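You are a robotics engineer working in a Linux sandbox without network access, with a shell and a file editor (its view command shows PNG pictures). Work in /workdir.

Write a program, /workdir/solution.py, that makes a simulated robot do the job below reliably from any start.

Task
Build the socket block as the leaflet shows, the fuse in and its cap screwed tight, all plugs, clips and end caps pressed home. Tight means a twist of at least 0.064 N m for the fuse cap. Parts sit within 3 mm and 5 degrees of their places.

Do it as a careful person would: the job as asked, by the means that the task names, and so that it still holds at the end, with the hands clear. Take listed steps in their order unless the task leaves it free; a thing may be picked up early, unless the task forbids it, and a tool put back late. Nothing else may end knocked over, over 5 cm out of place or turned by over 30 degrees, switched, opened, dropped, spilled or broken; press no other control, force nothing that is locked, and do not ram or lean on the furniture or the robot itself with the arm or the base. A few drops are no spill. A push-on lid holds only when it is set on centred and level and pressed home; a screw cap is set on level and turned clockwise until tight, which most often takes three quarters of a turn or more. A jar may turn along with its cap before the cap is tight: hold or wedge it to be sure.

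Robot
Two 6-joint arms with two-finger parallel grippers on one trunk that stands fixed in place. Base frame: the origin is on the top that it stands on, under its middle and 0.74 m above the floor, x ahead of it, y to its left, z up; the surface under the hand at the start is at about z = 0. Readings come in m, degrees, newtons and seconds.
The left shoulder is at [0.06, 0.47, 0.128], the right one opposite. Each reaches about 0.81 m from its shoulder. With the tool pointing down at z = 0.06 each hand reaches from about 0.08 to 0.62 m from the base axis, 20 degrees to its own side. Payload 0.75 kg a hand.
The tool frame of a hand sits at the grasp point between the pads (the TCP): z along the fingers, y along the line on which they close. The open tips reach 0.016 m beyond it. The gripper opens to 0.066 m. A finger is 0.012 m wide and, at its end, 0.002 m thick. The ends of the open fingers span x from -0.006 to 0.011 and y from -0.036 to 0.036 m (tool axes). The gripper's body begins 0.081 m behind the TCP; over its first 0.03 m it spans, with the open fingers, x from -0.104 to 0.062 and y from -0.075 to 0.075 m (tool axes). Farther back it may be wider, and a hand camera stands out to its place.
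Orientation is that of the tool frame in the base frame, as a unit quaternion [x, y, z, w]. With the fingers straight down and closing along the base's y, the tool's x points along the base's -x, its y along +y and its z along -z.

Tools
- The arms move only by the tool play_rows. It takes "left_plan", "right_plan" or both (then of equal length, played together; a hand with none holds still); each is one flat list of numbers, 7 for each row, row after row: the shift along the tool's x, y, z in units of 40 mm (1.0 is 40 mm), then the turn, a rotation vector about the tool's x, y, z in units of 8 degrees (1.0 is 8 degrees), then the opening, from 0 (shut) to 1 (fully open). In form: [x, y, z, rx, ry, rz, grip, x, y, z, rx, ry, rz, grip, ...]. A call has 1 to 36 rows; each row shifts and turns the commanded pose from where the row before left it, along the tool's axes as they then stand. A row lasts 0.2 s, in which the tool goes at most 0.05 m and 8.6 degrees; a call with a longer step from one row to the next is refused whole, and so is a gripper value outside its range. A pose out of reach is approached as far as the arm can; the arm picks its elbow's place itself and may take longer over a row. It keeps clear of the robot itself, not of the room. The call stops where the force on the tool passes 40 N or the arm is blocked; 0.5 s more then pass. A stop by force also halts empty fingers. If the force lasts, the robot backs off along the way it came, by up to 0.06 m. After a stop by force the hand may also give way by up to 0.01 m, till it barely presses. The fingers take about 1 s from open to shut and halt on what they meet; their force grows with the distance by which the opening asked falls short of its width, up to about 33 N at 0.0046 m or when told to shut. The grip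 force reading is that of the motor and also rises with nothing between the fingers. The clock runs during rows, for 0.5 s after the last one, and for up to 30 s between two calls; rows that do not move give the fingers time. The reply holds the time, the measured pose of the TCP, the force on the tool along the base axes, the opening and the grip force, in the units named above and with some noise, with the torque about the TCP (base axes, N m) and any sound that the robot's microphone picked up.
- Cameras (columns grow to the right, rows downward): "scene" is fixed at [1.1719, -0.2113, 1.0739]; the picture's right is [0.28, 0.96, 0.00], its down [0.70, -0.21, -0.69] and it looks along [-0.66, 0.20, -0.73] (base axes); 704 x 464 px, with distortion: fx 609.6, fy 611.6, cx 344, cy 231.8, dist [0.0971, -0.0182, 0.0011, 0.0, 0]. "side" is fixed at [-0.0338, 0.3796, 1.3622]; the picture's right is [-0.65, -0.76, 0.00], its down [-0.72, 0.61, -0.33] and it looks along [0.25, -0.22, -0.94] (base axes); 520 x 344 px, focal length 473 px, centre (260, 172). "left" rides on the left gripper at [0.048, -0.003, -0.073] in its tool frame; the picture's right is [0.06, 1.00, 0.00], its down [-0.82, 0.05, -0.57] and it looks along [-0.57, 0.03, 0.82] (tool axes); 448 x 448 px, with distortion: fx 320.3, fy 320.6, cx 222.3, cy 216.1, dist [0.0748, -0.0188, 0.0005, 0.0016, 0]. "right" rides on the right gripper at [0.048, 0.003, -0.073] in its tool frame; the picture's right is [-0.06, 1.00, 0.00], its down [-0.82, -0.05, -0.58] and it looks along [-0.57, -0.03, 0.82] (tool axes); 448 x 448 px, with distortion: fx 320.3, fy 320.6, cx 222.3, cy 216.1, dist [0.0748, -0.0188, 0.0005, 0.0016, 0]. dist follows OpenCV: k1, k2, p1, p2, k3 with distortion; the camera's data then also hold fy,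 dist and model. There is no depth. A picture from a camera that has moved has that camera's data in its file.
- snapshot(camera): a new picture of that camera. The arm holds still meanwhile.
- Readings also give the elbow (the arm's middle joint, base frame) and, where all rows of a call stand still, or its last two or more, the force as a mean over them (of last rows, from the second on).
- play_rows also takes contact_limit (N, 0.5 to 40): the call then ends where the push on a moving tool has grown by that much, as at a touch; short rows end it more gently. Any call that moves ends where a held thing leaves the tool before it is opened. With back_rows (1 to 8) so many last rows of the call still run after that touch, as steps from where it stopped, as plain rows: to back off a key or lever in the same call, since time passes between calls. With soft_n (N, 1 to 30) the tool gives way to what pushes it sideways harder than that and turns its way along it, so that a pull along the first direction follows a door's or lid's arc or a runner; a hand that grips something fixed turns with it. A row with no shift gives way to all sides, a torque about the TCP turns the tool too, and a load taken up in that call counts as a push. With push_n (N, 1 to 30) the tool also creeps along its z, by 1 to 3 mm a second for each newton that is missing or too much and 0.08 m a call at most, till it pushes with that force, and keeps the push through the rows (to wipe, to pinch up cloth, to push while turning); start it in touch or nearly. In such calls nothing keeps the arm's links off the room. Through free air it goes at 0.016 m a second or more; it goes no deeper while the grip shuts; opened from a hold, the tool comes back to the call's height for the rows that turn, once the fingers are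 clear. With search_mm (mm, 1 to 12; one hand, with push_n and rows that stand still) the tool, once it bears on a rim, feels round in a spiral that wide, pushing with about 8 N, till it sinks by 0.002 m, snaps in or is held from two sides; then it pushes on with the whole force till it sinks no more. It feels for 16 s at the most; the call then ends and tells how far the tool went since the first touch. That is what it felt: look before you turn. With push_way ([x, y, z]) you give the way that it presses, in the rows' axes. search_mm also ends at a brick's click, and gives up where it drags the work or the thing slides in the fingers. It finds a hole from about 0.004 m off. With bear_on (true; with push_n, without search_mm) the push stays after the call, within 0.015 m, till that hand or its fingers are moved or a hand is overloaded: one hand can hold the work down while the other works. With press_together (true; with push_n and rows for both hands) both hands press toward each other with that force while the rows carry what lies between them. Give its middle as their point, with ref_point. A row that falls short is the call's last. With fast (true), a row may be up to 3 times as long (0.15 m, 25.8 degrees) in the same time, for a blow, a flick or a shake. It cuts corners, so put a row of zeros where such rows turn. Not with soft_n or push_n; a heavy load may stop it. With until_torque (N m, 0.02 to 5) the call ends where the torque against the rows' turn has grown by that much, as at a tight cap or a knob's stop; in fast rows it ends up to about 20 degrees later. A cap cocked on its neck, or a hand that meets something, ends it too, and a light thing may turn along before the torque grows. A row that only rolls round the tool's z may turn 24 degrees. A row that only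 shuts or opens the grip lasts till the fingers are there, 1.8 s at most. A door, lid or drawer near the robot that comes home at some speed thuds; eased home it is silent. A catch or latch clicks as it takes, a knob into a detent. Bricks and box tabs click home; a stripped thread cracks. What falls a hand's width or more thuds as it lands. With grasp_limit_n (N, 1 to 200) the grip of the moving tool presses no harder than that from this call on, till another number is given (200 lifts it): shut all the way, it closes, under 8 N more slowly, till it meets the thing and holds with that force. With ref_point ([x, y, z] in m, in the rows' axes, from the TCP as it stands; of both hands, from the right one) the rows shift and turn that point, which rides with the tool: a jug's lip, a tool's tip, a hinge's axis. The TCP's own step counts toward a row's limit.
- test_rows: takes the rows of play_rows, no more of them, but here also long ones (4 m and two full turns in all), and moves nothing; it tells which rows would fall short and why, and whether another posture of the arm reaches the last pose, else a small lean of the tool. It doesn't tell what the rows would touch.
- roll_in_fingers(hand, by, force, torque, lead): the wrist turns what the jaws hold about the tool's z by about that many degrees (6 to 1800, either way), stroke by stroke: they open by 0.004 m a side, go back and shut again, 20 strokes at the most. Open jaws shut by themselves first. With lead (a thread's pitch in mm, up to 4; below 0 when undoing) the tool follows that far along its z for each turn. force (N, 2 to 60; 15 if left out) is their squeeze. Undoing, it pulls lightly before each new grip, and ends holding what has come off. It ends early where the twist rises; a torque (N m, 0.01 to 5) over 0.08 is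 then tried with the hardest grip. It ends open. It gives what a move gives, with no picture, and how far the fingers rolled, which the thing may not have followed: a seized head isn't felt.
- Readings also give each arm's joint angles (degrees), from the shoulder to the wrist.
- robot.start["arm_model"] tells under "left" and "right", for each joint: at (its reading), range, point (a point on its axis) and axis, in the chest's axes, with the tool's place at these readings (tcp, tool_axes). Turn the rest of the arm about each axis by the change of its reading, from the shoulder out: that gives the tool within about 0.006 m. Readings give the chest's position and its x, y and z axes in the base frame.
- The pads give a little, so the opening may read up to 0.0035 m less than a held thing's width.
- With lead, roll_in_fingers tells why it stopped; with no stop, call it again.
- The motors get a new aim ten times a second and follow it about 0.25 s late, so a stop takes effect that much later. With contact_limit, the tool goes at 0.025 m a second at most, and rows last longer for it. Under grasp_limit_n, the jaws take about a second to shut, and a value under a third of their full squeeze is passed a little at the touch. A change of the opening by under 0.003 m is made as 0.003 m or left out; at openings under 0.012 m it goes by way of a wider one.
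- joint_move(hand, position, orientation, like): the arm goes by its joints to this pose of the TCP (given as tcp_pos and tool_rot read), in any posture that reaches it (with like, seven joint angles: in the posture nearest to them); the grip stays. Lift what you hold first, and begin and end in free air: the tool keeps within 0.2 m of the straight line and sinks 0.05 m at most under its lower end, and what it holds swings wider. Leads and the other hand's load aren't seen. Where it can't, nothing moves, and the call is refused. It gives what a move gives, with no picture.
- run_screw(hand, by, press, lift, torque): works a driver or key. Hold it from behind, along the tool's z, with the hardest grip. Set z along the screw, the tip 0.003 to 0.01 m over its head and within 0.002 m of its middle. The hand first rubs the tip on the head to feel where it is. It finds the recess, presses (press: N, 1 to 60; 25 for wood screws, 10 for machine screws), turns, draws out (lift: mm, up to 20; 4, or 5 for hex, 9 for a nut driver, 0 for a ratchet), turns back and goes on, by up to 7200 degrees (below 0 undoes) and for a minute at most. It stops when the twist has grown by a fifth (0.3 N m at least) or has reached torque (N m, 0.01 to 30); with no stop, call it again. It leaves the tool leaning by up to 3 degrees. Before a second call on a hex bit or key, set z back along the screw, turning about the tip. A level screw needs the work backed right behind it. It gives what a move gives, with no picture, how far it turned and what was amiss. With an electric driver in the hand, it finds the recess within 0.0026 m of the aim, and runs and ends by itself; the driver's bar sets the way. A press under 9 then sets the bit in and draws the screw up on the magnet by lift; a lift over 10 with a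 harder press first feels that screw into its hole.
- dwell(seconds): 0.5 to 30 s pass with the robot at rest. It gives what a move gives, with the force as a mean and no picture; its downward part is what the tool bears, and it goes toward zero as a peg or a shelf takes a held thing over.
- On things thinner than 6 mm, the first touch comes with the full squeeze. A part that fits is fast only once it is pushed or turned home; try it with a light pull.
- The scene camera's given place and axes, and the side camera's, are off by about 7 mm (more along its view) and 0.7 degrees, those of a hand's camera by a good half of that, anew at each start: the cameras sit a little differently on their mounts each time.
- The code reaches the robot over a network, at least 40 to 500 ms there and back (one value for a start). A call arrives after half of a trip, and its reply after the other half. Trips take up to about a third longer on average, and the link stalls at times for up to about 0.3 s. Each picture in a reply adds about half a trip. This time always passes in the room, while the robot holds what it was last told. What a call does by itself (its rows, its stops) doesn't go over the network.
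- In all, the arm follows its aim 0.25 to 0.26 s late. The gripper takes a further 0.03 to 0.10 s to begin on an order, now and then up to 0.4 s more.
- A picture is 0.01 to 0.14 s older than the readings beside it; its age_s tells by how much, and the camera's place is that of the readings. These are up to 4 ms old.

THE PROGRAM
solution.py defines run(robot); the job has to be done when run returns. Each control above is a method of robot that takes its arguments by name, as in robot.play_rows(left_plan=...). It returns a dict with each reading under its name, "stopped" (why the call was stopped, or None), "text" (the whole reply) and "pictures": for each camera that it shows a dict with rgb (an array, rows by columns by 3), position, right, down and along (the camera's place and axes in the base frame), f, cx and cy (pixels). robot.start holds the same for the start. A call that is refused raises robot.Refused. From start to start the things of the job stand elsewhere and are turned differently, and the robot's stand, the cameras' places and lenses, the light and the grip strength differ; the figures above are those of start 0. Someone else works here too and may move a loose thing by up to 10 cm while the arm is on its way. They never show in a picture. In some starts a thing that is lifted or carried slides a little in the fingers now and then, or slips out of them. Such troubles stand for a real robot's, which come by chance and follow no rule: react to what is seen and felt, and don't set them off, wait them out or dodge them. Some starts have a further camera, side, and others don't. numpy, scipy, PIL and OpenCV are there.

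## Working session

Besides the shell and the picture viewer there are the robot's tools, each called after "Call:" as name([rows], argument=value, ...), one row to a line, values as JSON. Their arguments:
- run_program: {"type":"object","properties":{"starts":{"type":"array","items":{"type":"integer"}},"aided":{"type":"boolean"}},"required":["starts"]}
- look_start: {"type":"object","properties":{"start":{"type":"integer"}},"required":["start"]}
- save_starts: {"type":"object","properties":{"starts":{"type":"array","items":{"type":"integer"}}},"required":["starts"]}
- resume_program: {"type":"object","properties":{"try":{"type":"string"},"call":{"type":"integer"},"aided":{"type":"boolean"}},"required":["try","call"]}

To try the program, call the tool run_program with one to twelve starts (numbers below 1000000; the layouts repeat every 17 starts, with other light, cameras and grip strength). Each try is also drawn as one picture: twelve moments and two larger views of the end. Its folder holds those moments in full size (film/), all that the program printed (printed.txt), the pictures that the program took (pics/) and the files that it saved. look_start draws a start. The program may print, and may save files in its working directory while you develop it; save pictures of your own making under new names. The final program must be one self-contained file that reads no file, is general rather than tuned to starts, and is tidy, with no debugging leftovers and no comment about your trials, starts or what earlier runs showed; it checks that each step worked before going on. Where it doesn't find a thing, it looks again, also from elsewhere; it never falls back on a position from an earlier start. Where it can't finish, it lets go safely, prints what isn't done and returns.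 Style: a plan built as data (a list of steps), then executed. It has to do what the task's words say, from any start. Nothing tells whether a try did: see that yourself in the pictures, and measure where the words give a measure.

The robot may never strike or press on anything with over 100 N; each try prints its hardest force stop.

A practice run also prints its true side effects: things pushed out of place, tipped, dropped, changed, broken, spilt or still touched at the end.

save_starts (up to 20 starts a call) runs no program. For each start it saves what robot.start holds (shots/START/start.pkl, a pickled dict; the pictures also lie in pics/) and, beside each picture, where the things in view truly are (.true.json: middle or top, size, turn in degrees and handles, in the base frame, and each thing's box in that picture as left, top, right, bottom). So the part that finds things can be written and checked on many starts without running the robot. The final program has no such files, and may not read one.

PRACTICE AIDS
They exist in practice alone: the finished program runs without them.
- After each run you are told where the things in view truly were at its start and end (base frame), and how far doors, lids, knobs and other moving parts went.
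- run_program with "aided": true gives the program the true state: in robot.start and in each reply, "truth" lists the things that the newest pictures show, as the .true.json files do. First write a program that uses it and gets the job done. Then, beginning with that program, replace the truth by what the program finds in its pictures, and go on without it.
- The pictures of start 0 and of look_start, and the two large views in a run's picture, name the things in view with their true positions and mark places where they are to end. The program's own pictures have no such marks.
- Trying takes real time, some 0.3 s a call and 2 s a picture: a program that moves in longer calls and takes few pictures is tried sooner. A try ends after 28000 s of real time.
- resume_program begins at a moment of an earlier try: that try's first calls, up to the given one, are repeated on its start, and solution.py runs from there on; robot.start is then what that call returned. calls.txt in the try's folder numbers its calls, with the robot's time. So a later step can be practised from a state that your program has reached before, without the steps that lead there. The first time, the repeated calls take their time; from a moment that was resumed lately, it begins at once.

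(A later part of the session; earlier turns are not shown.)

```bash
cd /workdir; ls; ls src; wc -l src/*; cat src/k_job.py
```

```text
old
pics
runs
shots
solution.py
src
start0
tmp
a_geom.py
b_shape.py
c_models.py
d_view.py
e_calib.py
f_arm.py
g_find.py
h_cell.py
i_grasp.py
j_hands.py
k_job.py
   180 src/a_geom.py
   159 src/b_shape.py
   204 src/c_models.py
   231 src/d_view.py
   112 src/e_calib.py
   235 src/f_arm.py
   400 src/g_find.py
   247 src/h_cell.py
   260 src/i_grasp.py
   335 src/j_hands.py
   568 src/k_job.py
  2931 total


# ---------------------------------------------------------------- the job

NEEDS = {"press": Needs(8, 58), "slide": Needs(25, 52), "drop": Needs(45, 30), "screw": Needs(4, 40)}


class Step(collections.namedtuple("Step", "action part carrier place aside clear", defaults=(None, None, 0.0, 12.0))):
    """One step: place is the part's final pose in its carrier's frame; it comes from clear above, and from aside along the rail."""

    @property
    def key(self):
        return self.part, self.place[1, 3]


def seat(x, y, z, yaw):
    return shift(x, y, z) @ turn(EZ, yaw)


MODULES = ("switch module", "white outlet", "grey outlet", "red outlet", "charger module", "data module")
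PLAN = [
    Step("find", "kit"),
    Step("press", "end cap", "rail", seat(0, 160.3, 33.9, 90), 2.5, 14),
    *(Step("slide", name, "rail", seat(0, 125 - 50 * k, 38, -90)) for k, name in enumerate(MODULES)),
    Step("press", "end cap", "rail", seat(0, -160.3, 33.9, 90), -2.5, 14),
    Step("drop", "fuse", "switch module", FUSE_SEATED),
    Step("screw", "fuse cap", "switch module", seat(10.2, 0, 30, 0)),
    Step("press", "clip", "rail", seat(47, 75, 27.9, 90)),
    Step("press", "clip", "rail", seat(47, -75, 27.9, 90)),
    Step("press", "outlet tester", "white outlet", seat(0, 0, 41, 90)),
    Step("press", "plug timer", "grey outlet", seat(0, 0, 37.1, 90)),
    Step("press", "phone charger", "red outlet", seat(0, 0, 38.8, 90)),
    Step("press", "purple stick", "charger module", seat(-12, 0, 40.3, 90)),
    Step("press", "pink stick", "charger module", seat(12, 0, 37.4, 90)),
    Step("press", "teal stick", "data module", seat(-12, 0, 39.5, 90)),
    Step("press", "white stick", "data module", seat(12, 0, 43.5, 90)),
]
# The parts, in the order in which they are easiest to tell from one another.
KIT = ("red outlet", "charger module", "data module", "outlet tester", "switch module", "white outlet", "grey outlet", "plug timer",
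       "end cap", "end cap", "phone charger", "teal stick", "pink stick", "purple stick", "white stick", "clip", "clip", "fuse cap", "fuse")
TRACK, MOUTH = seat(0, 0, 38, -90), -175.1
# A module's way into the mouth of the rail: its share of the first offset aside, its depth, and its share of the first turn.
WAY_IN = ((1, 2, 1), (-0.8, 3.5, 1), (-0.8, 6, 0.45), (-0.4, 10, 0), (0, 14, 0))
ON_TRACK, IN_SEAT = spread(1.0, 2.0, 0.3, 0.3, 0.3, 1.2), spread(1.5, 1.5, 2.5, 2, 2, 2)
MISSES = np.stack(np.meshgrid(np.arange(-4, 4.1, 0.2), np.arange(-4, 4.1, 0.2), indexing="ij"), -1)
CAP_GRASP = pose(DOWN, (0, 0, 14.2)) @ shift(x=-1.5)
# The twist in N m that the wrist must read for the cap to count as tight, the joint's own friction included.
TIGHT = 0.135
WIGGLE = np.array([(0, 0, 0, 1.5 * np.cos(a), 0.6 * np.sin(a), 1.5 * np.sin(a)) for a in np.arange(8) * np.pi / 2] + [np.zeros(6)])


def alike(kind, T):
    """The poses that are the same as T to this kind of part."""
    return [T @ turn(EZ, spin) @ pose(S) for S in kind.same for spin in (range(0, 360, 30) if kind.is_round else (0,))]


def nearest(kind, T, other):
    """The pose that is the same as T to this kind of part, and turned most like another."""
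    T = min(alike(kind, T), key=lambda A: norm(gap(A, other)[3:]))
    return T @ turn(EZ, heading((inv(T) @ other)[:3, 0])) if kind.is_round else T


class Job(Hands):
    """The steps of the leaflet. Each action looks how far its step has got, and does what is left."""

    def __init__(self, robot):
        super().__init__(robot)
        self.parts = [Part(name) for name in KIT]
        self.named("fuse").T = FUSE_STORED
        self.chosen, self.pops, self.unheard = {}, 0, 0

    def named(self, name):
        return next((part for part in self.parts if part.name == name), None)

    def home(self, step):
        return (self.rail if step.carrier == "rail" else self.named(step.carrier).T) @ step.place

    def choose(self, step):
        """The part for a step: of the loose ones of its kind, the one that is easiest to bring."""
        if step.key not in self.chosen:
            parts = [part for part in self.parts if part.name == step.part and part not in self.chosen.values()]
            goals = alike(parts[0].kind, self.home(step))
            costs = [1e3 if part.T is None or len(parts) == 1 else Planner(self, part, goals, NEEDS[step.action]).plan()[0]
                     for part in parts]
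            part = self.chosen[step.key] = parts[int(np.argmin(costs))]
            part.carrier, part.place = self.named(step.carrier), step.place
        return self.chosen[step.key]

    def error(self, step):
        """How far a step's part is from its home: across, in height, and in turn; and the whole step to it."""
        part = self.choose(step)
        error = gap(part.T, nearest(part.kind, self.home(step), part.T))
        return norm(error[:2]), error[2], norm(error[3:]), error

    def is_in(self, step, P):
        """Whether the tip of the step's part is in its slot with the part at this pose."""
        kind = KINDS[step.part]
        tip, home = (0, 0, -kind.half[2] - kind.tip * (not kind.is_round)), nearest(kind, self.home(step), P)
        error = apply(P, tip) - apply(home, tip)
        return norm(error[:2]) < 5.5 - 2 * kind.is_round and -4 < error[2] < 0.72 * kind.tip and norm(gap(P, home)[3:]) < 25

    def recall(self, step):
        """The step's part; one that was lost is searched for, and may turn out to be in its place."""
        part = self.choose(step)
        if part.T is None and self.holder(part) is None:
            self.observe(part)
            _, height, turned, error = self.error(step)
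            if part.kind.stands:
                part.placed = abs(error[0]) < 3.5 and abs(height) < 3 and turned < 8 and MOUTH < part.T[1, 3] < 135
            else:
                part.placed = self.is_in(step, part.T)
        return part

    def refit(self, part, views):
        """Fits a part that sits in the block to pictures; returns whether they show it."""
        foot = shift(z=-part.kind.half[2])
        if part.kind.stands:
            y = (part.place if part.fast else inv(self.rail) @ part.T)[1, 3]
            cov, starts = ON_TRACK, [self.rail @ shift(y=y + dy) @ TRACK for dy in ((0, -1.5, 1.5) if part.fast else (0, -3.5, 3.5, -7, 7))]
        else:
            cov, starts = IN_SEAT, [shift(0, y, z) @ part.T for y, z in ((0, 0), (0, 4), (0, -4), (3, 0), (-3, 0))]
        evidences, blockers = self.evidence(part, views)

        def best(poses):
            return max((Sighting(part.kind, T, evidences, blockers, (6, 4, 3, 2), cov).node for T in poses),
                       key=lambda node: node.support - node.expected * (0.4 + 0.008 * norm(gap(node.T, starts[0])[:3])))

        found = best(starts)
        if found.share < 0.8 and not part.kind.stands:
            leaning = best([part.T @ foot @ turn(axis, lean) @ inv(foot) for axis in (EX, EY) for lean in (-18, -9, 9, 18)])
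            found = leaning if leaning.share > found.share + 0.1 else found
        log("measure", part.name, gap(found.T, part.T), f"edges {found.share:.2f}/{found.expected:.0f}", "at", (inv(self.rail) @ found.T)[:3, 3], f"{heading(found.T[:3, 0]):.1f}", "rail", gap(self.rail, np.eye(4))[[0, 1, 5]])
        shots("measure", views, [(part.kind.shape, found.T)])
        if found.share < 0.62 or part.fast and norm(gap(found.T @ foot, starts[0] @ foot)[:2]) > 4:
            return False
        change = found.T @ inv(part.T)
        for other in self.resting():
            if other is part or other.placed and other.carrier is part:
                other.T = change @ other.T
        return True

    def measure(self, part):
        """Looks at a part that sits in the block, from more sides if need be; returns whether it is there."""
        point = part.T[:3, 3]
        for views in self.circle(point, 190, (-50, 50, 0, 110, -150)):
            rays = [view.pose[:3, 3] - point for view in views]
            if max(angle_between(a, b) for a in rays for b in rays) > 18 and self.refit(part, views):
                return True
        return False

    def check(self, step):
        """Measures how far a placed part is from its home; raises if it is neither seen there nor known to be fast."""
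        part = self.choose(step)
        if not self.measure(part) and not part.fast:
            part.lose(part.T)
            raise Trouble(f"the {part.name} is not in its place")
        log("RESULT", part.name, part.fast, self.error(step)[3])
        return self.error(step)

    def find(self, _):
        """Surveys the table until the whole kit is found; what stays hidden is sought again when its turn comes."""
        for _ in range(3):
            missing = [part for part in self.parts if part.T is None]
            if missing:
                self.find_all(missing, self.survey())
            log("missing", [part.name for part in self.parts if part.T is None])

    def aim(self, step):
        """Brings a part over its home and measures it there with both cameras; returns the arm and the part's goal."""
        part = self.choose(step)
        if part.carrier and self.holder(part) is None:
            self.measure(part.carrier)
        for _ in range(3):
            arm, goal = self.fetch(part, alike(part.kind, self.home(step)), NEEDS[step.action])
            self.carry(arm, shift(z=part.kind.tip + step.clear) @ goal)
            views = self.watch(arm)
            self.inspect(arm, views, exact=True)
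            if part.carrier:
                self.refit(part.carrier, views)
            goal = nearest(part.kind, self.home(step), arm.load)
            if norm(gap(goal, arm.load)[3:]) < 25 and not np.isnan(arm.solve(goal @ part.grasp)).any():
                return arm, goal
        raise Trouble(f"the {part.name} does not come to lie right in a hand")

    def enter(self, arm, T, forces, tries, aside=0.0):
        """Feels for the opening over the tool's pose T, and returns whether it is found; the part comes down from aside."""
        chance, part, snaps = np.exp(-0.5 * (MISSES ** 2).sum(-1) / 0.8 ** 2), arm.held, arm.sounds["snap"]
        depth = part.kind.tip
        arm.follow(arm.line(shift(0, aside, gap(arm.tool, T)[2]) @ T, 10))
        arm.follow(arm.line(shift(0, aside, depth + 3) @ T, 10))
        for _ in range(tries):
            best = np.unravel_index(cv2.GaussianBlur(chance, (0, 0), 3).argmax(), chance.shape)
            rim = shift(*MISSES[best], depth) @ T
            if not arm.settle(shift(z=1.8) @ rim, 0.4, 6, (1, 1, 3)):
                break
            log("  hover", MISSES[best], gap(arm.tool, shift(z=depth) @ T))
            for k, force in enumerate(forces):
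                arm.follow([arm.solve(shift(z=min(gap(arm.tool, rim)[2], 0.5) - 1.5) @ rim)], force=-force * EZ)
                error = gap(arm.tool, shift(z=depth) @ T)
                log("  feel", force, error, arm.reply[arm.hand + "_ft_force"])
                if error[2] < -max(2.8, 0.3 * depth * (not part.kind.is_round)) or arm.sounds["snap"] > snaps:
                    return True
                if k >= 3 and error[2] > -1.5:
                    break
            chance *= 1 - 0.85 * np.exp(-0.5 * ((MISSES - error[:2]) ** 2).sum(-1) / 0.6 ** 2)
            arm.follow(arm.line(shift(z=2.5 - error[2]) @ arm.tool), force=np.zeros(3))
            self.check_grasp(arm)
        return False

    def push(self, arm, T, heard, limit=34):
        """Presses straight down to the tool's pose T, harder wherever it sticks, until a snap adds to the sounds heard."""
        T, force, relief = pose(T, (*arm.tool[:2, 3], T[2, 3])), 10.0, np.zeros(3)
        for _ in range(18):
            before = gap(arm.tool, T)
            drift = before[:3] * (1, 1, 0)
            if (arm.sounds - heard)["snap"] or force > limit or before[2] < -3 or norm(drift) > 3.2:
                break
            q = arm.solve(shift(z=before[2]) @ T)
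            back = -3 * unit(drift) * max(norm(drift) - 0.5, 0)
            if arm.bear_down(q + WIGGLE if force > 23 else [q], back + relief - force * EZ):
                break
            felt = self.calibration.base[:3, :3] @ arm.reply[arm.hand + "_ft_force"]
            log("  push", round(force), gap(arm.tool, T), felt, relief[:2], f"bend {q[2]:.0f}")
            relief += 0.6 * felt * (1, 1, 0) * (norm(felt) > 29) * np.clip(1 - 6 / norm(felt[:2]), 0, 1)
            force += 3.3 * (before[2] - gap(arm.tool, T)[2] < 2)
        arm.follow([arm.q], force=-5 * EZ)

    def tamp(self, step, limit):
        """Presses on a part that stands in its place with the shut fingertips."""
        part = self.choose(step)
        top = part.T[:3, 3] + part.kind.shape.hi[:, 2].max() * EZ
        yaws, leans = np.array(list(itertools.product(range(0, 360, 15), (0, 15, -15)))).T
        tools = np.array([pose(R, top) for R in spins(2, yaws) @ spins(1, leans) @ DOWN]) @ shift(-PAD_MIDDLE, 0, -TIP)
        ends = shift(z=-max(self.error(step)[1], 0)) @ tools
        room = room_of(ends, np.zeros(len(ends)), 0.0, self.obstacles(but=[part]))
        q = np.array([arm.solve(shift(z=20) @ tools) for arm in self.arms])
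        cost = posture_cost(q) + strain(q, NEEDS["press"]) + np.abs(leans) / 6 + np.where(room > 0.5, 0.5 * np.maximum(6 - room, 0), np.inf)
        if not np.isfinite(cost.min()):
            raise Trouble(f"no hand can press the {part.name} home")
        a, k = np.unravel_index(cost.argmin(), cost.shape)
        arm = self.arms[a]
        self.park(arm.partner)
        arm.grip(0)
        self.travel(arm, q[a, k], 2)
        self.glance(arm)
        heard = arm.sounds.copy()
        arm.follow(arm.line(shift(z=3) @ tools[k]))
        arm.settle(shift(z=2) @ tools[k], 0.5, 5, (1, 1, 3))
        arm.follow(arm.line(shift(z=-0.5) @ tools[k]), force=-3 * EZ)
        log("tamp", part.name, arm.hand, gap(arm.tool, tools[k]))
        self.push(arm, ends[k], heard, limit)
        self.withdraw(arm)

    def press_again(self, step, limit):
        """Takes hold of a part that stands in its place, sets it upright and presses it."""
        part = self.choose(step)
        goal = nearest(part.kind, self.home(step), part.T)
        arm = self.retake(part, goal, NEEDS["press"])
        heard, error = arm.sounds.copy(), gap(arm.load, goal)
        if norm(error[3:]) > 4:
            arm.follow(arm.line(shift(z=error[2]) @ goal @ part.grasp), force=-3 * EZ)
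        self.push(arm, goal @ part.grasp, heard, limit)
        log("pressed again", part.name, error, gap(arm.load, goal))
        self.release(arm)

    def insert(self, step):
< truncated lines 300-307 >
...s - heard), gap(arm.load, goal))
        if not (arm.sounds - heard)["snap"]:
            self.inspect(arm, [self.glance(a) for a in (arm, arm.partner) if not a.parked], exact=True)
            log("seen", gap(arm.load, nearest(part.kind, self.home(step), arm.load)))
            if not self.is_in(step, arm.load):
                raise Trouble(f"the {part.name} does not go in")
        part.placed, part.retries = True, 0
        self.release(arm)
        part.fast = (arm.sounds - heard)["snap"] > (arm.sounds - heard)["pop"]

    def press(self, step):
        """A part is home when it was heard to snap in, or has stood a second push, and is seen upright and down."""
        part, ear = self.recall(step), self.arms[0]
        if not part.placed:
            self.insert(step)
        while part.placed:
            across, height, turned, _ = self.check(step)
            if part.carrier and across > 2 and self.measure(part.carrier):
                _, height, turned, _ = self.check(step)
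            slack = min(part.retries, 2)
            if turned < 6 + slack and (height < 2.2 + slack if part.fast else height < 1.6 and slack):
                part.fast = True
                return
            if part.retries >= 4 or not (part.fast or self.is_in(step, part.T)):
                part.placed = part.fast
                break
            part.retries, snaps = part.retries + 1, ear.snaps
            remedy = self.press_again if part.retries % 2 or turned > 6 else self.tamp
            remedy(step, 21 if height < 1.6 else 34)
            part.fast = ear.snaps > snaps or part.fast and ear.snaps == snaps
        raise Trouble(f"the {part.name} does not go home")

    def drop(self, step):
        part = self.recall(step)
        if not part.placed:
            arm, goal = self.aim(step)
            T, part.retries = goal @ part.grasp, part.retries + 1
            if not self.enter(arm, T, (0, 1, 2, 3, 3, 3), part.retries + 1):
                raise Slip(f"the {part.name} has met the rim of its holder, and may have swivelled in the fingers")
            for height, force in itertools.product((12, 0), (1, 2, 3, None)):
                error = gap(arm.tool, shift(z=height) @ T)
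                log("  sink", force, error)
                if norm(error[:2]) > 2.5 or force is None and error[2] > 2.5:
                    raise Trouble(f"the {part.name} does not go in")
                if force and error[2] > 2:
                    arm.follow(arm.line(shift(z=height) @ T, 4), force=-force * EZ)
            part.placed = True
            self.release(arm)
            part.T = goal
        self.measure(part.carrier)
        across, height, _, _ = self.check(step)
        if across > 3 or abs(height) > 3:
            part.lose(part.T)
            raise Trouble(f"the {part.name} is not down in its holder")
        part.fast = True

    def orbit(self, arm, home, degrees, force=None):
        """Turns the tool clockwise round the cap's axis, giving way sideways; returns the twist that the wrist is left with, in N m."""
        part, (*drift, height) = arm.held, gap(arm.load, home)[:3]
        give = unit(np.array(drift)) * max(norm(drift) - 0.4, 0)
        P = shift(*give, max(height - 0.5 * (force is not None), -0.5)) @ nearest(part.kind, home, arm.load)
        tools = [P @ turn(EZ, -a) @ part.grasp for a in np.linspace(0, degrees, int(abs(degrees) / 7) + 2)[1:]]
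        if arm.follow(self.calibration.solve(arm, np.array(tools)), 2, force):
            raise Trouble(f"the {arm.hand} hand met something")
        return -arm.reading[:3, 2] @ arm.reply[arm.hand + "_moment"]

    def stroke(self, arm, home, way):
        """Turns the cap as far as the wrist rolls, clockwise if way is 1, and grips it anew; returns whether it was tight."""
        part, taut = arm.held, [False]
        while way * arm.q[5] < 135 + 25 * taut[-1]:
            degrees = way * (6 if taut[-1] else 20)
            twist = self.orbit(arm, home, degrees, -2 * EZ)
            log("  twist", round(twist, 2), gap(arm.load, home)[:3])
            part.turned += degrees
            taut.append(way > 0 and twist > TIGHT)
            if sum(taut[-4:]) >= 3:
                return True
        arm.relax()
        P = shift(z=np.clip(arm.load[2, 3] - home[2, 3], 0, 3)) @ nearest(part.kind, home, arm.tool @ inv(CAP_GRASP))
        arm.grip(arm.width + 9)
        part.grasp = CAP_GRASP
        arm.follow(arm.line(P @ CAP_GRASP))
        self.orbit(arm, home, -150 * way - arm.q[5])
        P = pose(nearest(part.kind, home, arm.load), P[:3, 3])
        arm.settle(P @ CAP_GRASP, 0.6)
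        arm.grip(0)
        part.grasp = pinched(part.kind, inv(P) @ arm.tool)
        return False

    def set_on(self, step):
        """Sets the cap level on its neck; returns the arm that holds it."""
        arm, goal = self.aim(step)
        T = goal @ arm.held.grasp
        arm.follow(arm.line(shift(z=9) @ T, 5))
        arm.settle(shift(z=7) @ T, 0.4, 8, (1, 1, 3))
        for force in (0, 2, 4):
            arm.follow(arm.line(T, 3), force=-force * EZ)
        log("set on", gap(arm.load, goal))
        if gap(arm.load, goal)[2] > 6:
            arm.held.leads *= 0.3
            raise Trouble(f"the {arm.held.name} does not go on its neck")
        arm.held.placed, arm.held.turned = True, 0
        return arm

    def screw(self, step):
        part = self.recall(step)
        if part.placed:
            self.check(step)
        arm = self.retake(part, part.T, NEEDS["screw"]) if part.placed else self.set_on(step)
        try:
            tight = any(self.stroke(arm, self.home(step), 1) for _ in range(8))
        except Slip:
            part.T, part.placed = shift(z=1) @ self.home(step), True
            raise
        if not tight or part.turned < 270:
            for _ in range(2 if tight else 5):
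                self.stroke(arm, self.home(step), -1)
            part.placed = False
            raise Trouble(f"the {part.name} does not take its thread")
        arm.relax()
        self.release(arm)
        part.T, part.fast, part.retries = self.home(step), True, part.retries + 1
        self.measure(part.carrier)
        across, height, _, _ = self.check(step)
        if max(across - 0.8, height) > 1.2 + part.retries:
            raise Trouble(f"the {part.name} is not down on its neck")

    def retake(self, part, goal, needs, later=None):
        """Takes a part that sits in the block in a grasp that serves up to the goal; returns the arm."""
        cost, arm, grasp = Holds(self, part, grasps_of(part.kind), [goal], needs, later).direct()
        log("direct", cost, arm.hand)
        if not np.isfinite(cost):
            raise Trouble(f"no hand can take hold of the {part.name}")
        self.take(arm, part, grasp)
        return arm

    def along(self, arm):
        """Where the module in the hand is, across the rail and along it."""
        return (inv(self.rail) @ arm.load)[:2, 3]

    def on_rail(self, arm, x, y, z=-0.5, yaw=0.0):
        """The tool's pose for the module in the hand to be there, turned about the middle of its front."""
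        front = arm.held.kind.half[0]
        return self.rail @ shift(x, y + front, z) @ turn(EZ, yaw) @ shift(y=-front) @ TRACK @ arm.held.grasp

    def advance(self, arm, x, y, force, yaw=0.0):
        """Slides the module in the hand over the floor of the rail; returns by how much it lags."""
        way = np.sign(y - self.along(arm)[1])
        stopped = arm.follow(arm.line(self.on_rail(arm, x, y, yaw=yaw), 7), 1, way * force * EY - 1.5 * EZ)
        log("  slide to", round(y, 1), round(x, 1), force, gap(arm.tool, self.on_rail(arm, x, y, 0, yaw)), arm.reply[arm.hand + "_ft_force"])
        if stopped or gap(arm.tool, self.on_rail(arm, x, y, 0))[2] > 4:
            raise Trouble(f"the {arm.held.name} is jammed")
        return way * (y - self.along(arm)[1])

    def regrasp(self, arm):
        """Lets the module lie down flat on the pad, and takes it anew, with the fingertips well above the rail's lips."""
        part = arm.held
        arm.relax()
        arm.grip(arm.width + 6)
        rise = LIPS + 9.5 - min(solid.lo[2] for solid in arm.solids())
        if rise > 1.5:
            arm.follow(arm.line(shift(z=rise) @ arm.tool))
        level = self.rail @ shift(*self.along(arm)) @ turn(EZ, heading((inv(self.rail) @ arm.load)[:3, 1])) @ TRACK
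        evidences, blockers = self.evidence(part, [self.glance(arm)])
        found = max((Sighting(part.kind, shift(x, y) @ level, evidences, blockers, (8, 5, 3, 2), spread(2, 2, 0.1, 0.1, 0.1, 2))
                     for x, y in ((0, 0), (2, 0), (-2, 0), (0, 2), (0, -2))), key=lambda sighting: sighting.merit)
        arm.grip(0)
        log("regrasp", found, gap(inv(pinched(part.kind, inv(found.T) @ arm.tool)), inv(part.grasp)), f"width {arm.width:.1f}", "rail", gap(self.rail, np.eye(4))[[0, 1, 5]], f"bend {arm.q[2]:.0f}")
        part.grasp = pinched(part.kind, inv(found.T) @ arm.tool)

    def thread(self, arm):
        """Leads the module under the rail's lips with one corner first, draws it against that side and turns it straight."""
        part = arm.held
        for side in (-1, 1, -1, 1):
            x, yaw = -4 * side, 7 * side
            if self.along(arm)[1] > MOUTH - 4:
                self.advance(arm, self.along(arm)[0], MOUTH - 5, 0.5)
            arm.follow(arm.line(self.on_rail(arm, x, MOUTH - 7, 2, yaw)))
            arm.settle(self.on_rail(arm, x, MOUTH - 6, 1.5, yaw), 0.6, 4, (1, 2, 2))
            for force in (0.5, 2, 3):
                if gap(arm.tool, self.on_rail(arm, x, MOUTH, 0))[2] > 0.3:
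                    arm.follow(arm.line(self.on_rail(arm, x, MOUTH - 5, -1, yaw)), force=-force * EZ)
            log("  on pad", round(x, 1), gap(arm.tool, self.on_rail(arm, x, MOUTH, 0, yaw)))
            if all(self.advance(arm, across * x, MOUTH + along, 0.5, turned * yaw) < 5.2 for across, along, turned in WAY_IN):
                return
        self.advance(arm, self.along(arm)[0], MOUTH - 8, 0.5)
        part.placed = False
        self.release(arm)
        raise Trouble(f"the {part.name} does not go under the rail's lips")

    def shove(self, arm, end):
        """Slides the module in the hand along the rail, as far towards the end as the arm goes with ease, and lets it go."""
        stops = np.linspace(self.along(arm)[1], end, 60)
        tools = np.array([self.on_rail(arm, 0, y) for y in stops])
        bends = np.nan_to_num(arm.solve(np.array([tools, tools @ shift(z=-30)]))[..., 2]).min(0)
        end = end if bends.min() > min(28, bends[0] - 2) else stops[np.cumsum(bends < min(34, bends[0] - 1)) == 0][-1]
        force = 1.0
        while force < 4.3 and self.along(arm)[1] < end - 0.8:
            here = self.along(arm)[1]
            lag = self.advance(arm, 0, min(end, here + (12 if here < MOUTH + 35 else 25)), force)
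            if lag > 8:
                break
            force += 0.7 * (lag > 3.5 or end - here < 4.5)
        arm.relax()
        self.release(arm)

    def slide(self, step):
        part = self.recall(step)
        for _ in range(6):
            if part.placed:
                lag = -self.check(step)[3][1]
                if lag < 1.2:
                    part.fast = True
                    return
                arm = self.retake(part, shift(y=min(lag, 60)) @ part.T, NEEDS["slide"], self.home(step))
            else:
                arm, entry = self.fetch(part, [self.rail @ shift(y=MOUTH - 9) @ TRACK], NEEDS["slide"], self.home(step))
                self.lower(arm, entry)
                part.placed = True
                self.regrasp(arm)
            if self.along(arm)[1] < MOUTH + 5:
                self.thread(arm)
            self.shove(arm, step.place[1, 3])
        raise Trouble(f"the {part.name} does not slide home")

    def recover(self):
        """Lifts the hands clear after a step went wrong; what is in its place is let go first."""
        for arm in sorted(self.arms, key=lambda a: -a.tool[2, 3]):
            if arm.held is not None and arm.held.placed:
                self.release(arm)
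            elif not arm.parked and arm.tool[2, 3] < 130:
                arm.follow(arm.line(shift(z=30) @ arm.tool, 6), force=np.zeros(3))

    def perform(self, step):
        """Tries a step until it is done; returns what stands in its way if it cannot be."""
        failures, trouble = 0, None
        for _ in range(20):
            try:
                if trouble:
                    self.recover()
                for arm in self.arms:
                    if arm.held is not None and failures in (3, 5):
                        self.set_aside(arm)
                getattr(self, step.action)(step)
                return None
            except Exception as caught:
                log("TROUBLE", repr(caught), "" if isinstance(caught, Trouble) else __import__("traceback").format_exc())
                trouble = caught
                failures += not isinstance(caught, Slip)
            if failures == 8:
                break
        return trouble

    def mend(self, done):
        """After a pop that no snap has followed, looks the pressed parts over, and then presses them again one by one."""
        ear, pressed = self.arms[0], [step for step in done[::-1] if step.action == "press"]
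        popped, self.pops = ear.sounds["pop"] > self.pops, ear.sounds["pop"]
        suspects = sorted(pressed, key=lambda step: step is not done[-1] and step.part != "end cap")
        for trusted, step in itertools.product((True, False), suspects):
            if popped and ear.snaps + self.unheard < len(pressed):
                log("MEND", step.part, trusted, dict(ear.sounds))
                part = self.choose(step)
                part.fast, part.retries = trusted, 0
                trouble = self.perform(step)
                if trouble:
                    return trouble
        self.unheard = len(pressed) - ear.snaps
        return None

    def clear(self):
        """Leaves what the hands hold on the table, and takes them away from the block."""
            self.recover()
        for arm in self.arms:
            if arm.held is not None:
                    self.set_aside(arm)
        for arm in self.arms:
                self.park(arm)


def run(robot):
    job = Job(robot)
    for k, step in enumerate(PLAN):
        log("=== step", k - 1, step.part, "t", job.arms[0].reply["time"])
        trouble = job.perform(step) or job.mend(PLAN[:k + 1])
        log("saved", save(job, f"s{k - 1}"), dict(job.arms[0].sounds))
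        if trouble:
            log("FAILED", step.part, trouble)
            job.clear()
            print(f"Stopped because {trouble}. Not done:", ", ".join(f"{left.action} {left.part}" for left in PLAN[k:]))
            return
    job.clear()
    print("The socket block is built.")
```

```bash
cd /workdir; sed -n 250,275p src/k_job.py; cat src/f_arm.py
```

```text
        log("tamp", part.name, arm.hand, gap(arm.tool, tools[k]))
        self.push(arm, ends[k], heard, limit)
        self.withdraw(arm)

    def press_again(self, step, limit):
        """Takes hold of a part that stands in its place, sets it upright and presses it."""
        part = self.choose(step)
        goal = nearest(part.kind, self.home(step), part.T)
        arm = self.retake(part, goal, NEEDS["press"])
        heard, error = arm.sounds.copy(), gap(arm.load, goal)
        if norm(error[3:]) > 4:
            arm.follow(arm.line(shift(z=error[2]) @ goal @ part.grasp), force=-3 * EZ)
        self.push(arm, goal @ part.grasp, heard, limit)
        log("pressed again", part.name, error, gap(arm.load, goal))
        self.release(arm)

    def insert(self, step):
        """Presses a part into its slot and lets go, as a pull would lift the light rail; raises if it is seen outside."""
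        arm, goal = self.aim(step)
        part, heard = arm.held, arm.sounds.copy()
        if not self.enter(arm, goal @ part.grasp, (0, 2, 4, 7, 10, 13), 10, step.aside):
            part.leads *= 0.3
            raise Trouble(f"the {part.name} finds no way into its place")
        self.push(arm, goal @ part.grasp, heard)
        log("pressed", part.name, dict(arm.sounds - heard), gap(arm.load, goal))
        if not (arm.sounds - heard)["snap"]:


# ---------------------------------------------------------------- one arm

OPEN = 66.0


def read_pose(reply, hand):
    return pose(Rotation.from_quat(reply[hand + "_tool_rot"]).as_matrix(), 1000 * np.array(reply[hand + "_tcp_pos"], float))


class Arm:
    """Drives one arm in joint space, against the play that friction gives each joint."""
    PLAY = np.array([0.14, 0.52, 0.44, 0.13, 0.21, 0.19])
    PLAY_PER_LOAD = np.array([0, 0.08, 0, 0, 0, 0])
    SAG_PER_LOAD = np.array([0, -0.19, -0.1, -0.6, -0.5, 0])
    STIFFNESS = np.array([0.75, 4.6, 3.96, 0.175, 0.65, 0.18])
    WAIST = 76.2

    def __init__(self, robot, hand, calibration):
        start = robot.start
        self.robot, self.hand, self.calibration = robot, hand, calibration
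        self.index, self.side = HANDS.index(hand), 1 if hand == "left" else -1
        self.chain = Chain(start["arm_model"][hand], pose(np.array(start["chest axes"], float).T,
                                                          1000 * np.array(start["chest position"], float)))
        self.limits = self.chain.limits + (6, -6)
        self.limits[0], self.limits[2, 0], self.limits[4, 0] = (2 - self.WAIST, self.WAIST - 2), 14, 14
        self.sounds, self.partner = collections.Counter(), None
        self.note(start)
        self.command, self.opening = self.reading, OPEN
        self.centre, self.slack = np.zeros(6), self.PLAY
        view = View(start["pictures"][hand])
        self.given_mount = inv(self.reading) @ view.read
        self.mount = find_mount(view, self.given_mount, self.width).T
        self.held, self.parked = None, False
        self.calls = np.inf

    def take(self, reply):
        """Takes in the reply to a move; returns why the robot stopped, or None."""
        for arm in (self, self.partner):
            arm.hear(reply)
            arm.note(reply)
        stopped = reply["stopped"] or next((key for key in reply if "out of reach" in key), None)
        if stopped:
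            log("STOPPED", self.hand, stopped)
            self.lose_aim()
        self.check_hold("left the tool" in str(stopped))
        self.partner.check_hold()
        return stopped

    def hear(self, reply):
        self.sounds.update(re.findall("snap|pop", str(reply.get("heard"))))

    @property
    def snaps(self):
        """How many more parts have been heard to snap in than to pop out."""
        return self.sounds["snap"] - self.sounds["pop"]

    def note(self, reply):
        self.reply = reply
        self.reading = read_pose(reply, self.hand)
        self.q = self.chain.inverse(self.reading)
        self.width = 1000 * reply[self.hand + "_width"]

    @property
    def base(self):
        return self.calibration.frames(self.calibration.state[self.index])[0]

    @property
    def tool(self):
        return self.place(self.q)

    @property
    def load(self):
        """The pose of the part in the hand."""
        return self.tool @ inv(self.held.grasp)

    def place(self, q):
        return self.calibration.place(self, q)

    def solve(self, T):
        """The joint readings for a true pose of the tool; NaN where the arm cannot take it."""
        q = self.calibration.solve(self, T)
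        inside = ((q > self.limits[:, 0]) & (q < self.limits[:, 1])).all(-1) & self.chain.allows(q)
        return np.where(inside[..., None], q, np.nan)

    def offset(self, q, way):
        """How far the joints' aim must lie from q for them to get there going this way."""
        loads = self.chain.loads(q)
        return self.centre + self.SAG_PER_LOAD * loads + way * (self.slack + self.PLAY_PER_LOAD * np.abs(loads))

    def send(self, commands):
        """Plays commanded poses, one row each; returns why the robot stopped, or None."""
        rows, poses, last = [], [], self.command
        for T in commands:
            step = gap(T, last)
            count = max(1, int(np.ceil(max(norm(step[:3]) / 48, norm(step[3:]) / 8.3))))
            for goal in [moved(last, step * (k + 1) / count) for k in range(count)]:
                local = inv(last) @ goal
                rows.append([*local[:3, 3] / 40, *logv(local) / 8, self.opening / OPEN])
                poses.append(goal)
                last = goal
        for k in range(0, len(rows), 36):
            plan = [float(v) for row in rows[k:k + 36] for v in row]
            reply = self.robot.play_rows(**{self.hand + "_plan": plan})
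            self.command, self.calls = poses[k:k + 36][-1], self.calls + 1
            stopped = self.take(reply)
            if stopped:
                return stopped
        return None

    def check_hold(self, gone=False):
        """Raises if a part has left the shut fingers."""
        part = self.held
        if part is not None and self.opening == 0 and (gone or self.width < 0.55 * 2 * part.kind.half.min()):
            part.lose(self.load)
            self.held = None
            raise Slip(f"the {part.name} slipped out of the {self.hand} hand")

    def lose_aim(self):
        """Notes that the robot may have changed the aims of both arms by itself."""
        for arm in (self, self.partner):
            arm.command, arm.calls, arm.centre = arm.reading, np.inf, np.zeros(6)

    def regain_aim(self):
        """Tells the robot its aim outright, as the errors of relative rows add up over the calls; for free air only."""
        T = self.chain.forward(self.q + self.offset(self.q, 0) - self.centre)[0]
        with contextlib.suppress(self.robot.Refused):
            reply = self.robot.joint_move(hand=self.hand, position=(T[:3, 3] / 1000).tolist(), like=self.reply[self.hand + "_joint angles"],
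                                          orientation=Rotation.from_matrix(T[:3, :3]).as_quat().tolist())
            self.command, self.calls, self.centre = T, 0, np.zeros(6)
            self.take(reply)

    def follow(self, path, still=0, force=None, against_play=1):
        """Takes the joints along a path, pressing with a force in newtons if one is given.

        against_play tells which joints are helped over their friction. After a move through free air the
        joints' offsets are measured anew.
        """
        commands, anchor = [], self.q
        for q in path:
            anchor = np.clip(anchor, q - 0.12, q + 0.12)
            way = against_play * (q - anchor) / 0.12
            aim = q + self.offset(q, way) + (0 if force is None else self.lead(q, force))
            aim[0] = np.clip(aim[0], -self.WAIST, self.WAIST)
            commands.append(self.chain.forward(aim)[0])
        self.parked = False
        stopped = self.send(commands + commands[-1:] * still)
        note(way=way, force=force, goal=path[-1])
        if force is None and not stopped:
            error = np.clip(path[-1] - self.q, -1, 1)
            self.centre = np.clip(0.95 * self.centre + 0.6 * error, -1.3, 1.3)
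            self.slack = np.clip(self.slack + 0.06 * way * error, 0.5 * self.PLAY, 2 * self.PLAY)
        return stopped

    def lead(self, q, force):
        """How far the joints' aim must lie ahead of them for the tool to press with this force."""
        local = self.calibration.base[:3, :3].T @ force
        return np.degrees(self.chain.jacobian(q)[:3].T @ local) / 1000 / self.STIFFNESS

    def bear_down(self, path, force):
        """Presses hard; the shoulder, which has the most friction, is led ahead so that it gives way together with the elbow."""
        return self.follow(np.add(path, (0, 0.45, 0, 0, 0, 0)), 1, force, np.array([1, 0, 0, 1, 1, 1]))

    def grip(self, opening):
        self.opening = float(np.clip(opening, 12.5, OPEN)) if opening else 0.0
        self.send([self.command])

    def spaced(self, stops, pace=40.0, twist=8.0):
        """Joint angles along straight joint moves through the stops, at most pace apart."""
        path = []
        for a, b in zip(stops, stops[1:]):
            T = self.chain.forward(np.linspace(a, b, 7))[0]
            steps = np.array([gap(B, A) for A, B in zip(T, T[1:])])
            count = 6 * max(np.linalg.norm(steps[:, :3], axis=1).max() / pace, np.linalg.norm(steps[:, 3:], axis=1).max() / twist)
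            path += list(np.linspace(a, b, int(count) + 2)[1:])

    def line(self, T, pace=10.0):
        """Joint angles along a straight move of the tool, as far as the arm reaches."""
        start = self.tool
        step = gap(T, start)
        if norm(step[3:]) > 30:
            raise Trouble(f"the {self.hand} hand is not turned as it should be")
        count = int(max(norm(step[:3]) / pace, norm(step[3:]) / 5)) + 1
        path = self.calibration.solve(self, np.array([moved(start, step * (k + 1) / count) for k in range(count)]))
        path = path[np.cumsum(~(path[:, 2] > 8)) == 0]
        return path if len(path) else np.array([self.q])

    def settle(self, T, tolerance=0.6, tries=5, slack=(1, 1, 1)):
        """Brings the tool onto T by small corrections, unless something holds it back; slack widens the tolerance by axis."""
        before, last, centre = np.inf, None, self.centre
        for k in range(tries):
            error = gap(T, self.tool)
            if max(norm(error[:3] / slack), 0.5 * norm(error[3:])) < tolerance * (1 + 0.15 * k):
                break
            if k > 1 and norm(error[:3]) > max(2.5, 0.8 * before) and error[:3] @ last[:3] > 0.8 * before ** 2:
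                log("  BLOCKED", self.hand, error, self.reply[self.hand + "_ft_force"])
                self.centre = centre
                self.relax()
                return False
            before, last = norm(error[:3]), error
            if self.follow(self.line(T, 40)):
                return False
        return True

    def ease(self, T, tolerance):
        """Takes the tool straight to T where it may meet something; returns whether the way was free."""
        return not self.follow(self.line(T, 8)) and self.settle(T, tolerance, 3)

    def relax(self):
        self.follow([self.q], force=np.zeros(3))

    def links(self, q):
        """Blocks round the upper arm and the forearm."""
        points = apply(self.base, self.chain.forward(q)[1])
        return [Solid(corners((-45, -45, -40), (45, 45, norm(b - a) + 30))).at(pose(axes(b - a, np.cross(EZ, b - a)), a))
                for a, b in (points[[1, 2]], points[[2, 4]])]

    def solids(self):
        """The gripper and the links as obstacles."""
        T = self.tool
        return [solid.at(T) for solid in make_gripper(round(self.width))] + self.links(self.q)

    def snap(self):
        """A picture from the hand camera, with the fingers masked, and the joint readings that go with it."""
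        reply = self.robot.snapshot(camera=self.hand)
        self.hear(reply)
        self.partner.hear(reply)
        view = View(reply["pictures"][self.hand])
        view.blockers = [] if self.partner.parked else [(Hand(self.partner.width), self.partner.tool)]
        view.arm, view.q, view.opening = self, self.chain.inverse(view.read @ inv(self.given_mount)), self.width
        view.mask_fingers(self.mount, self.width)
        self.q = view.q
        return view
```

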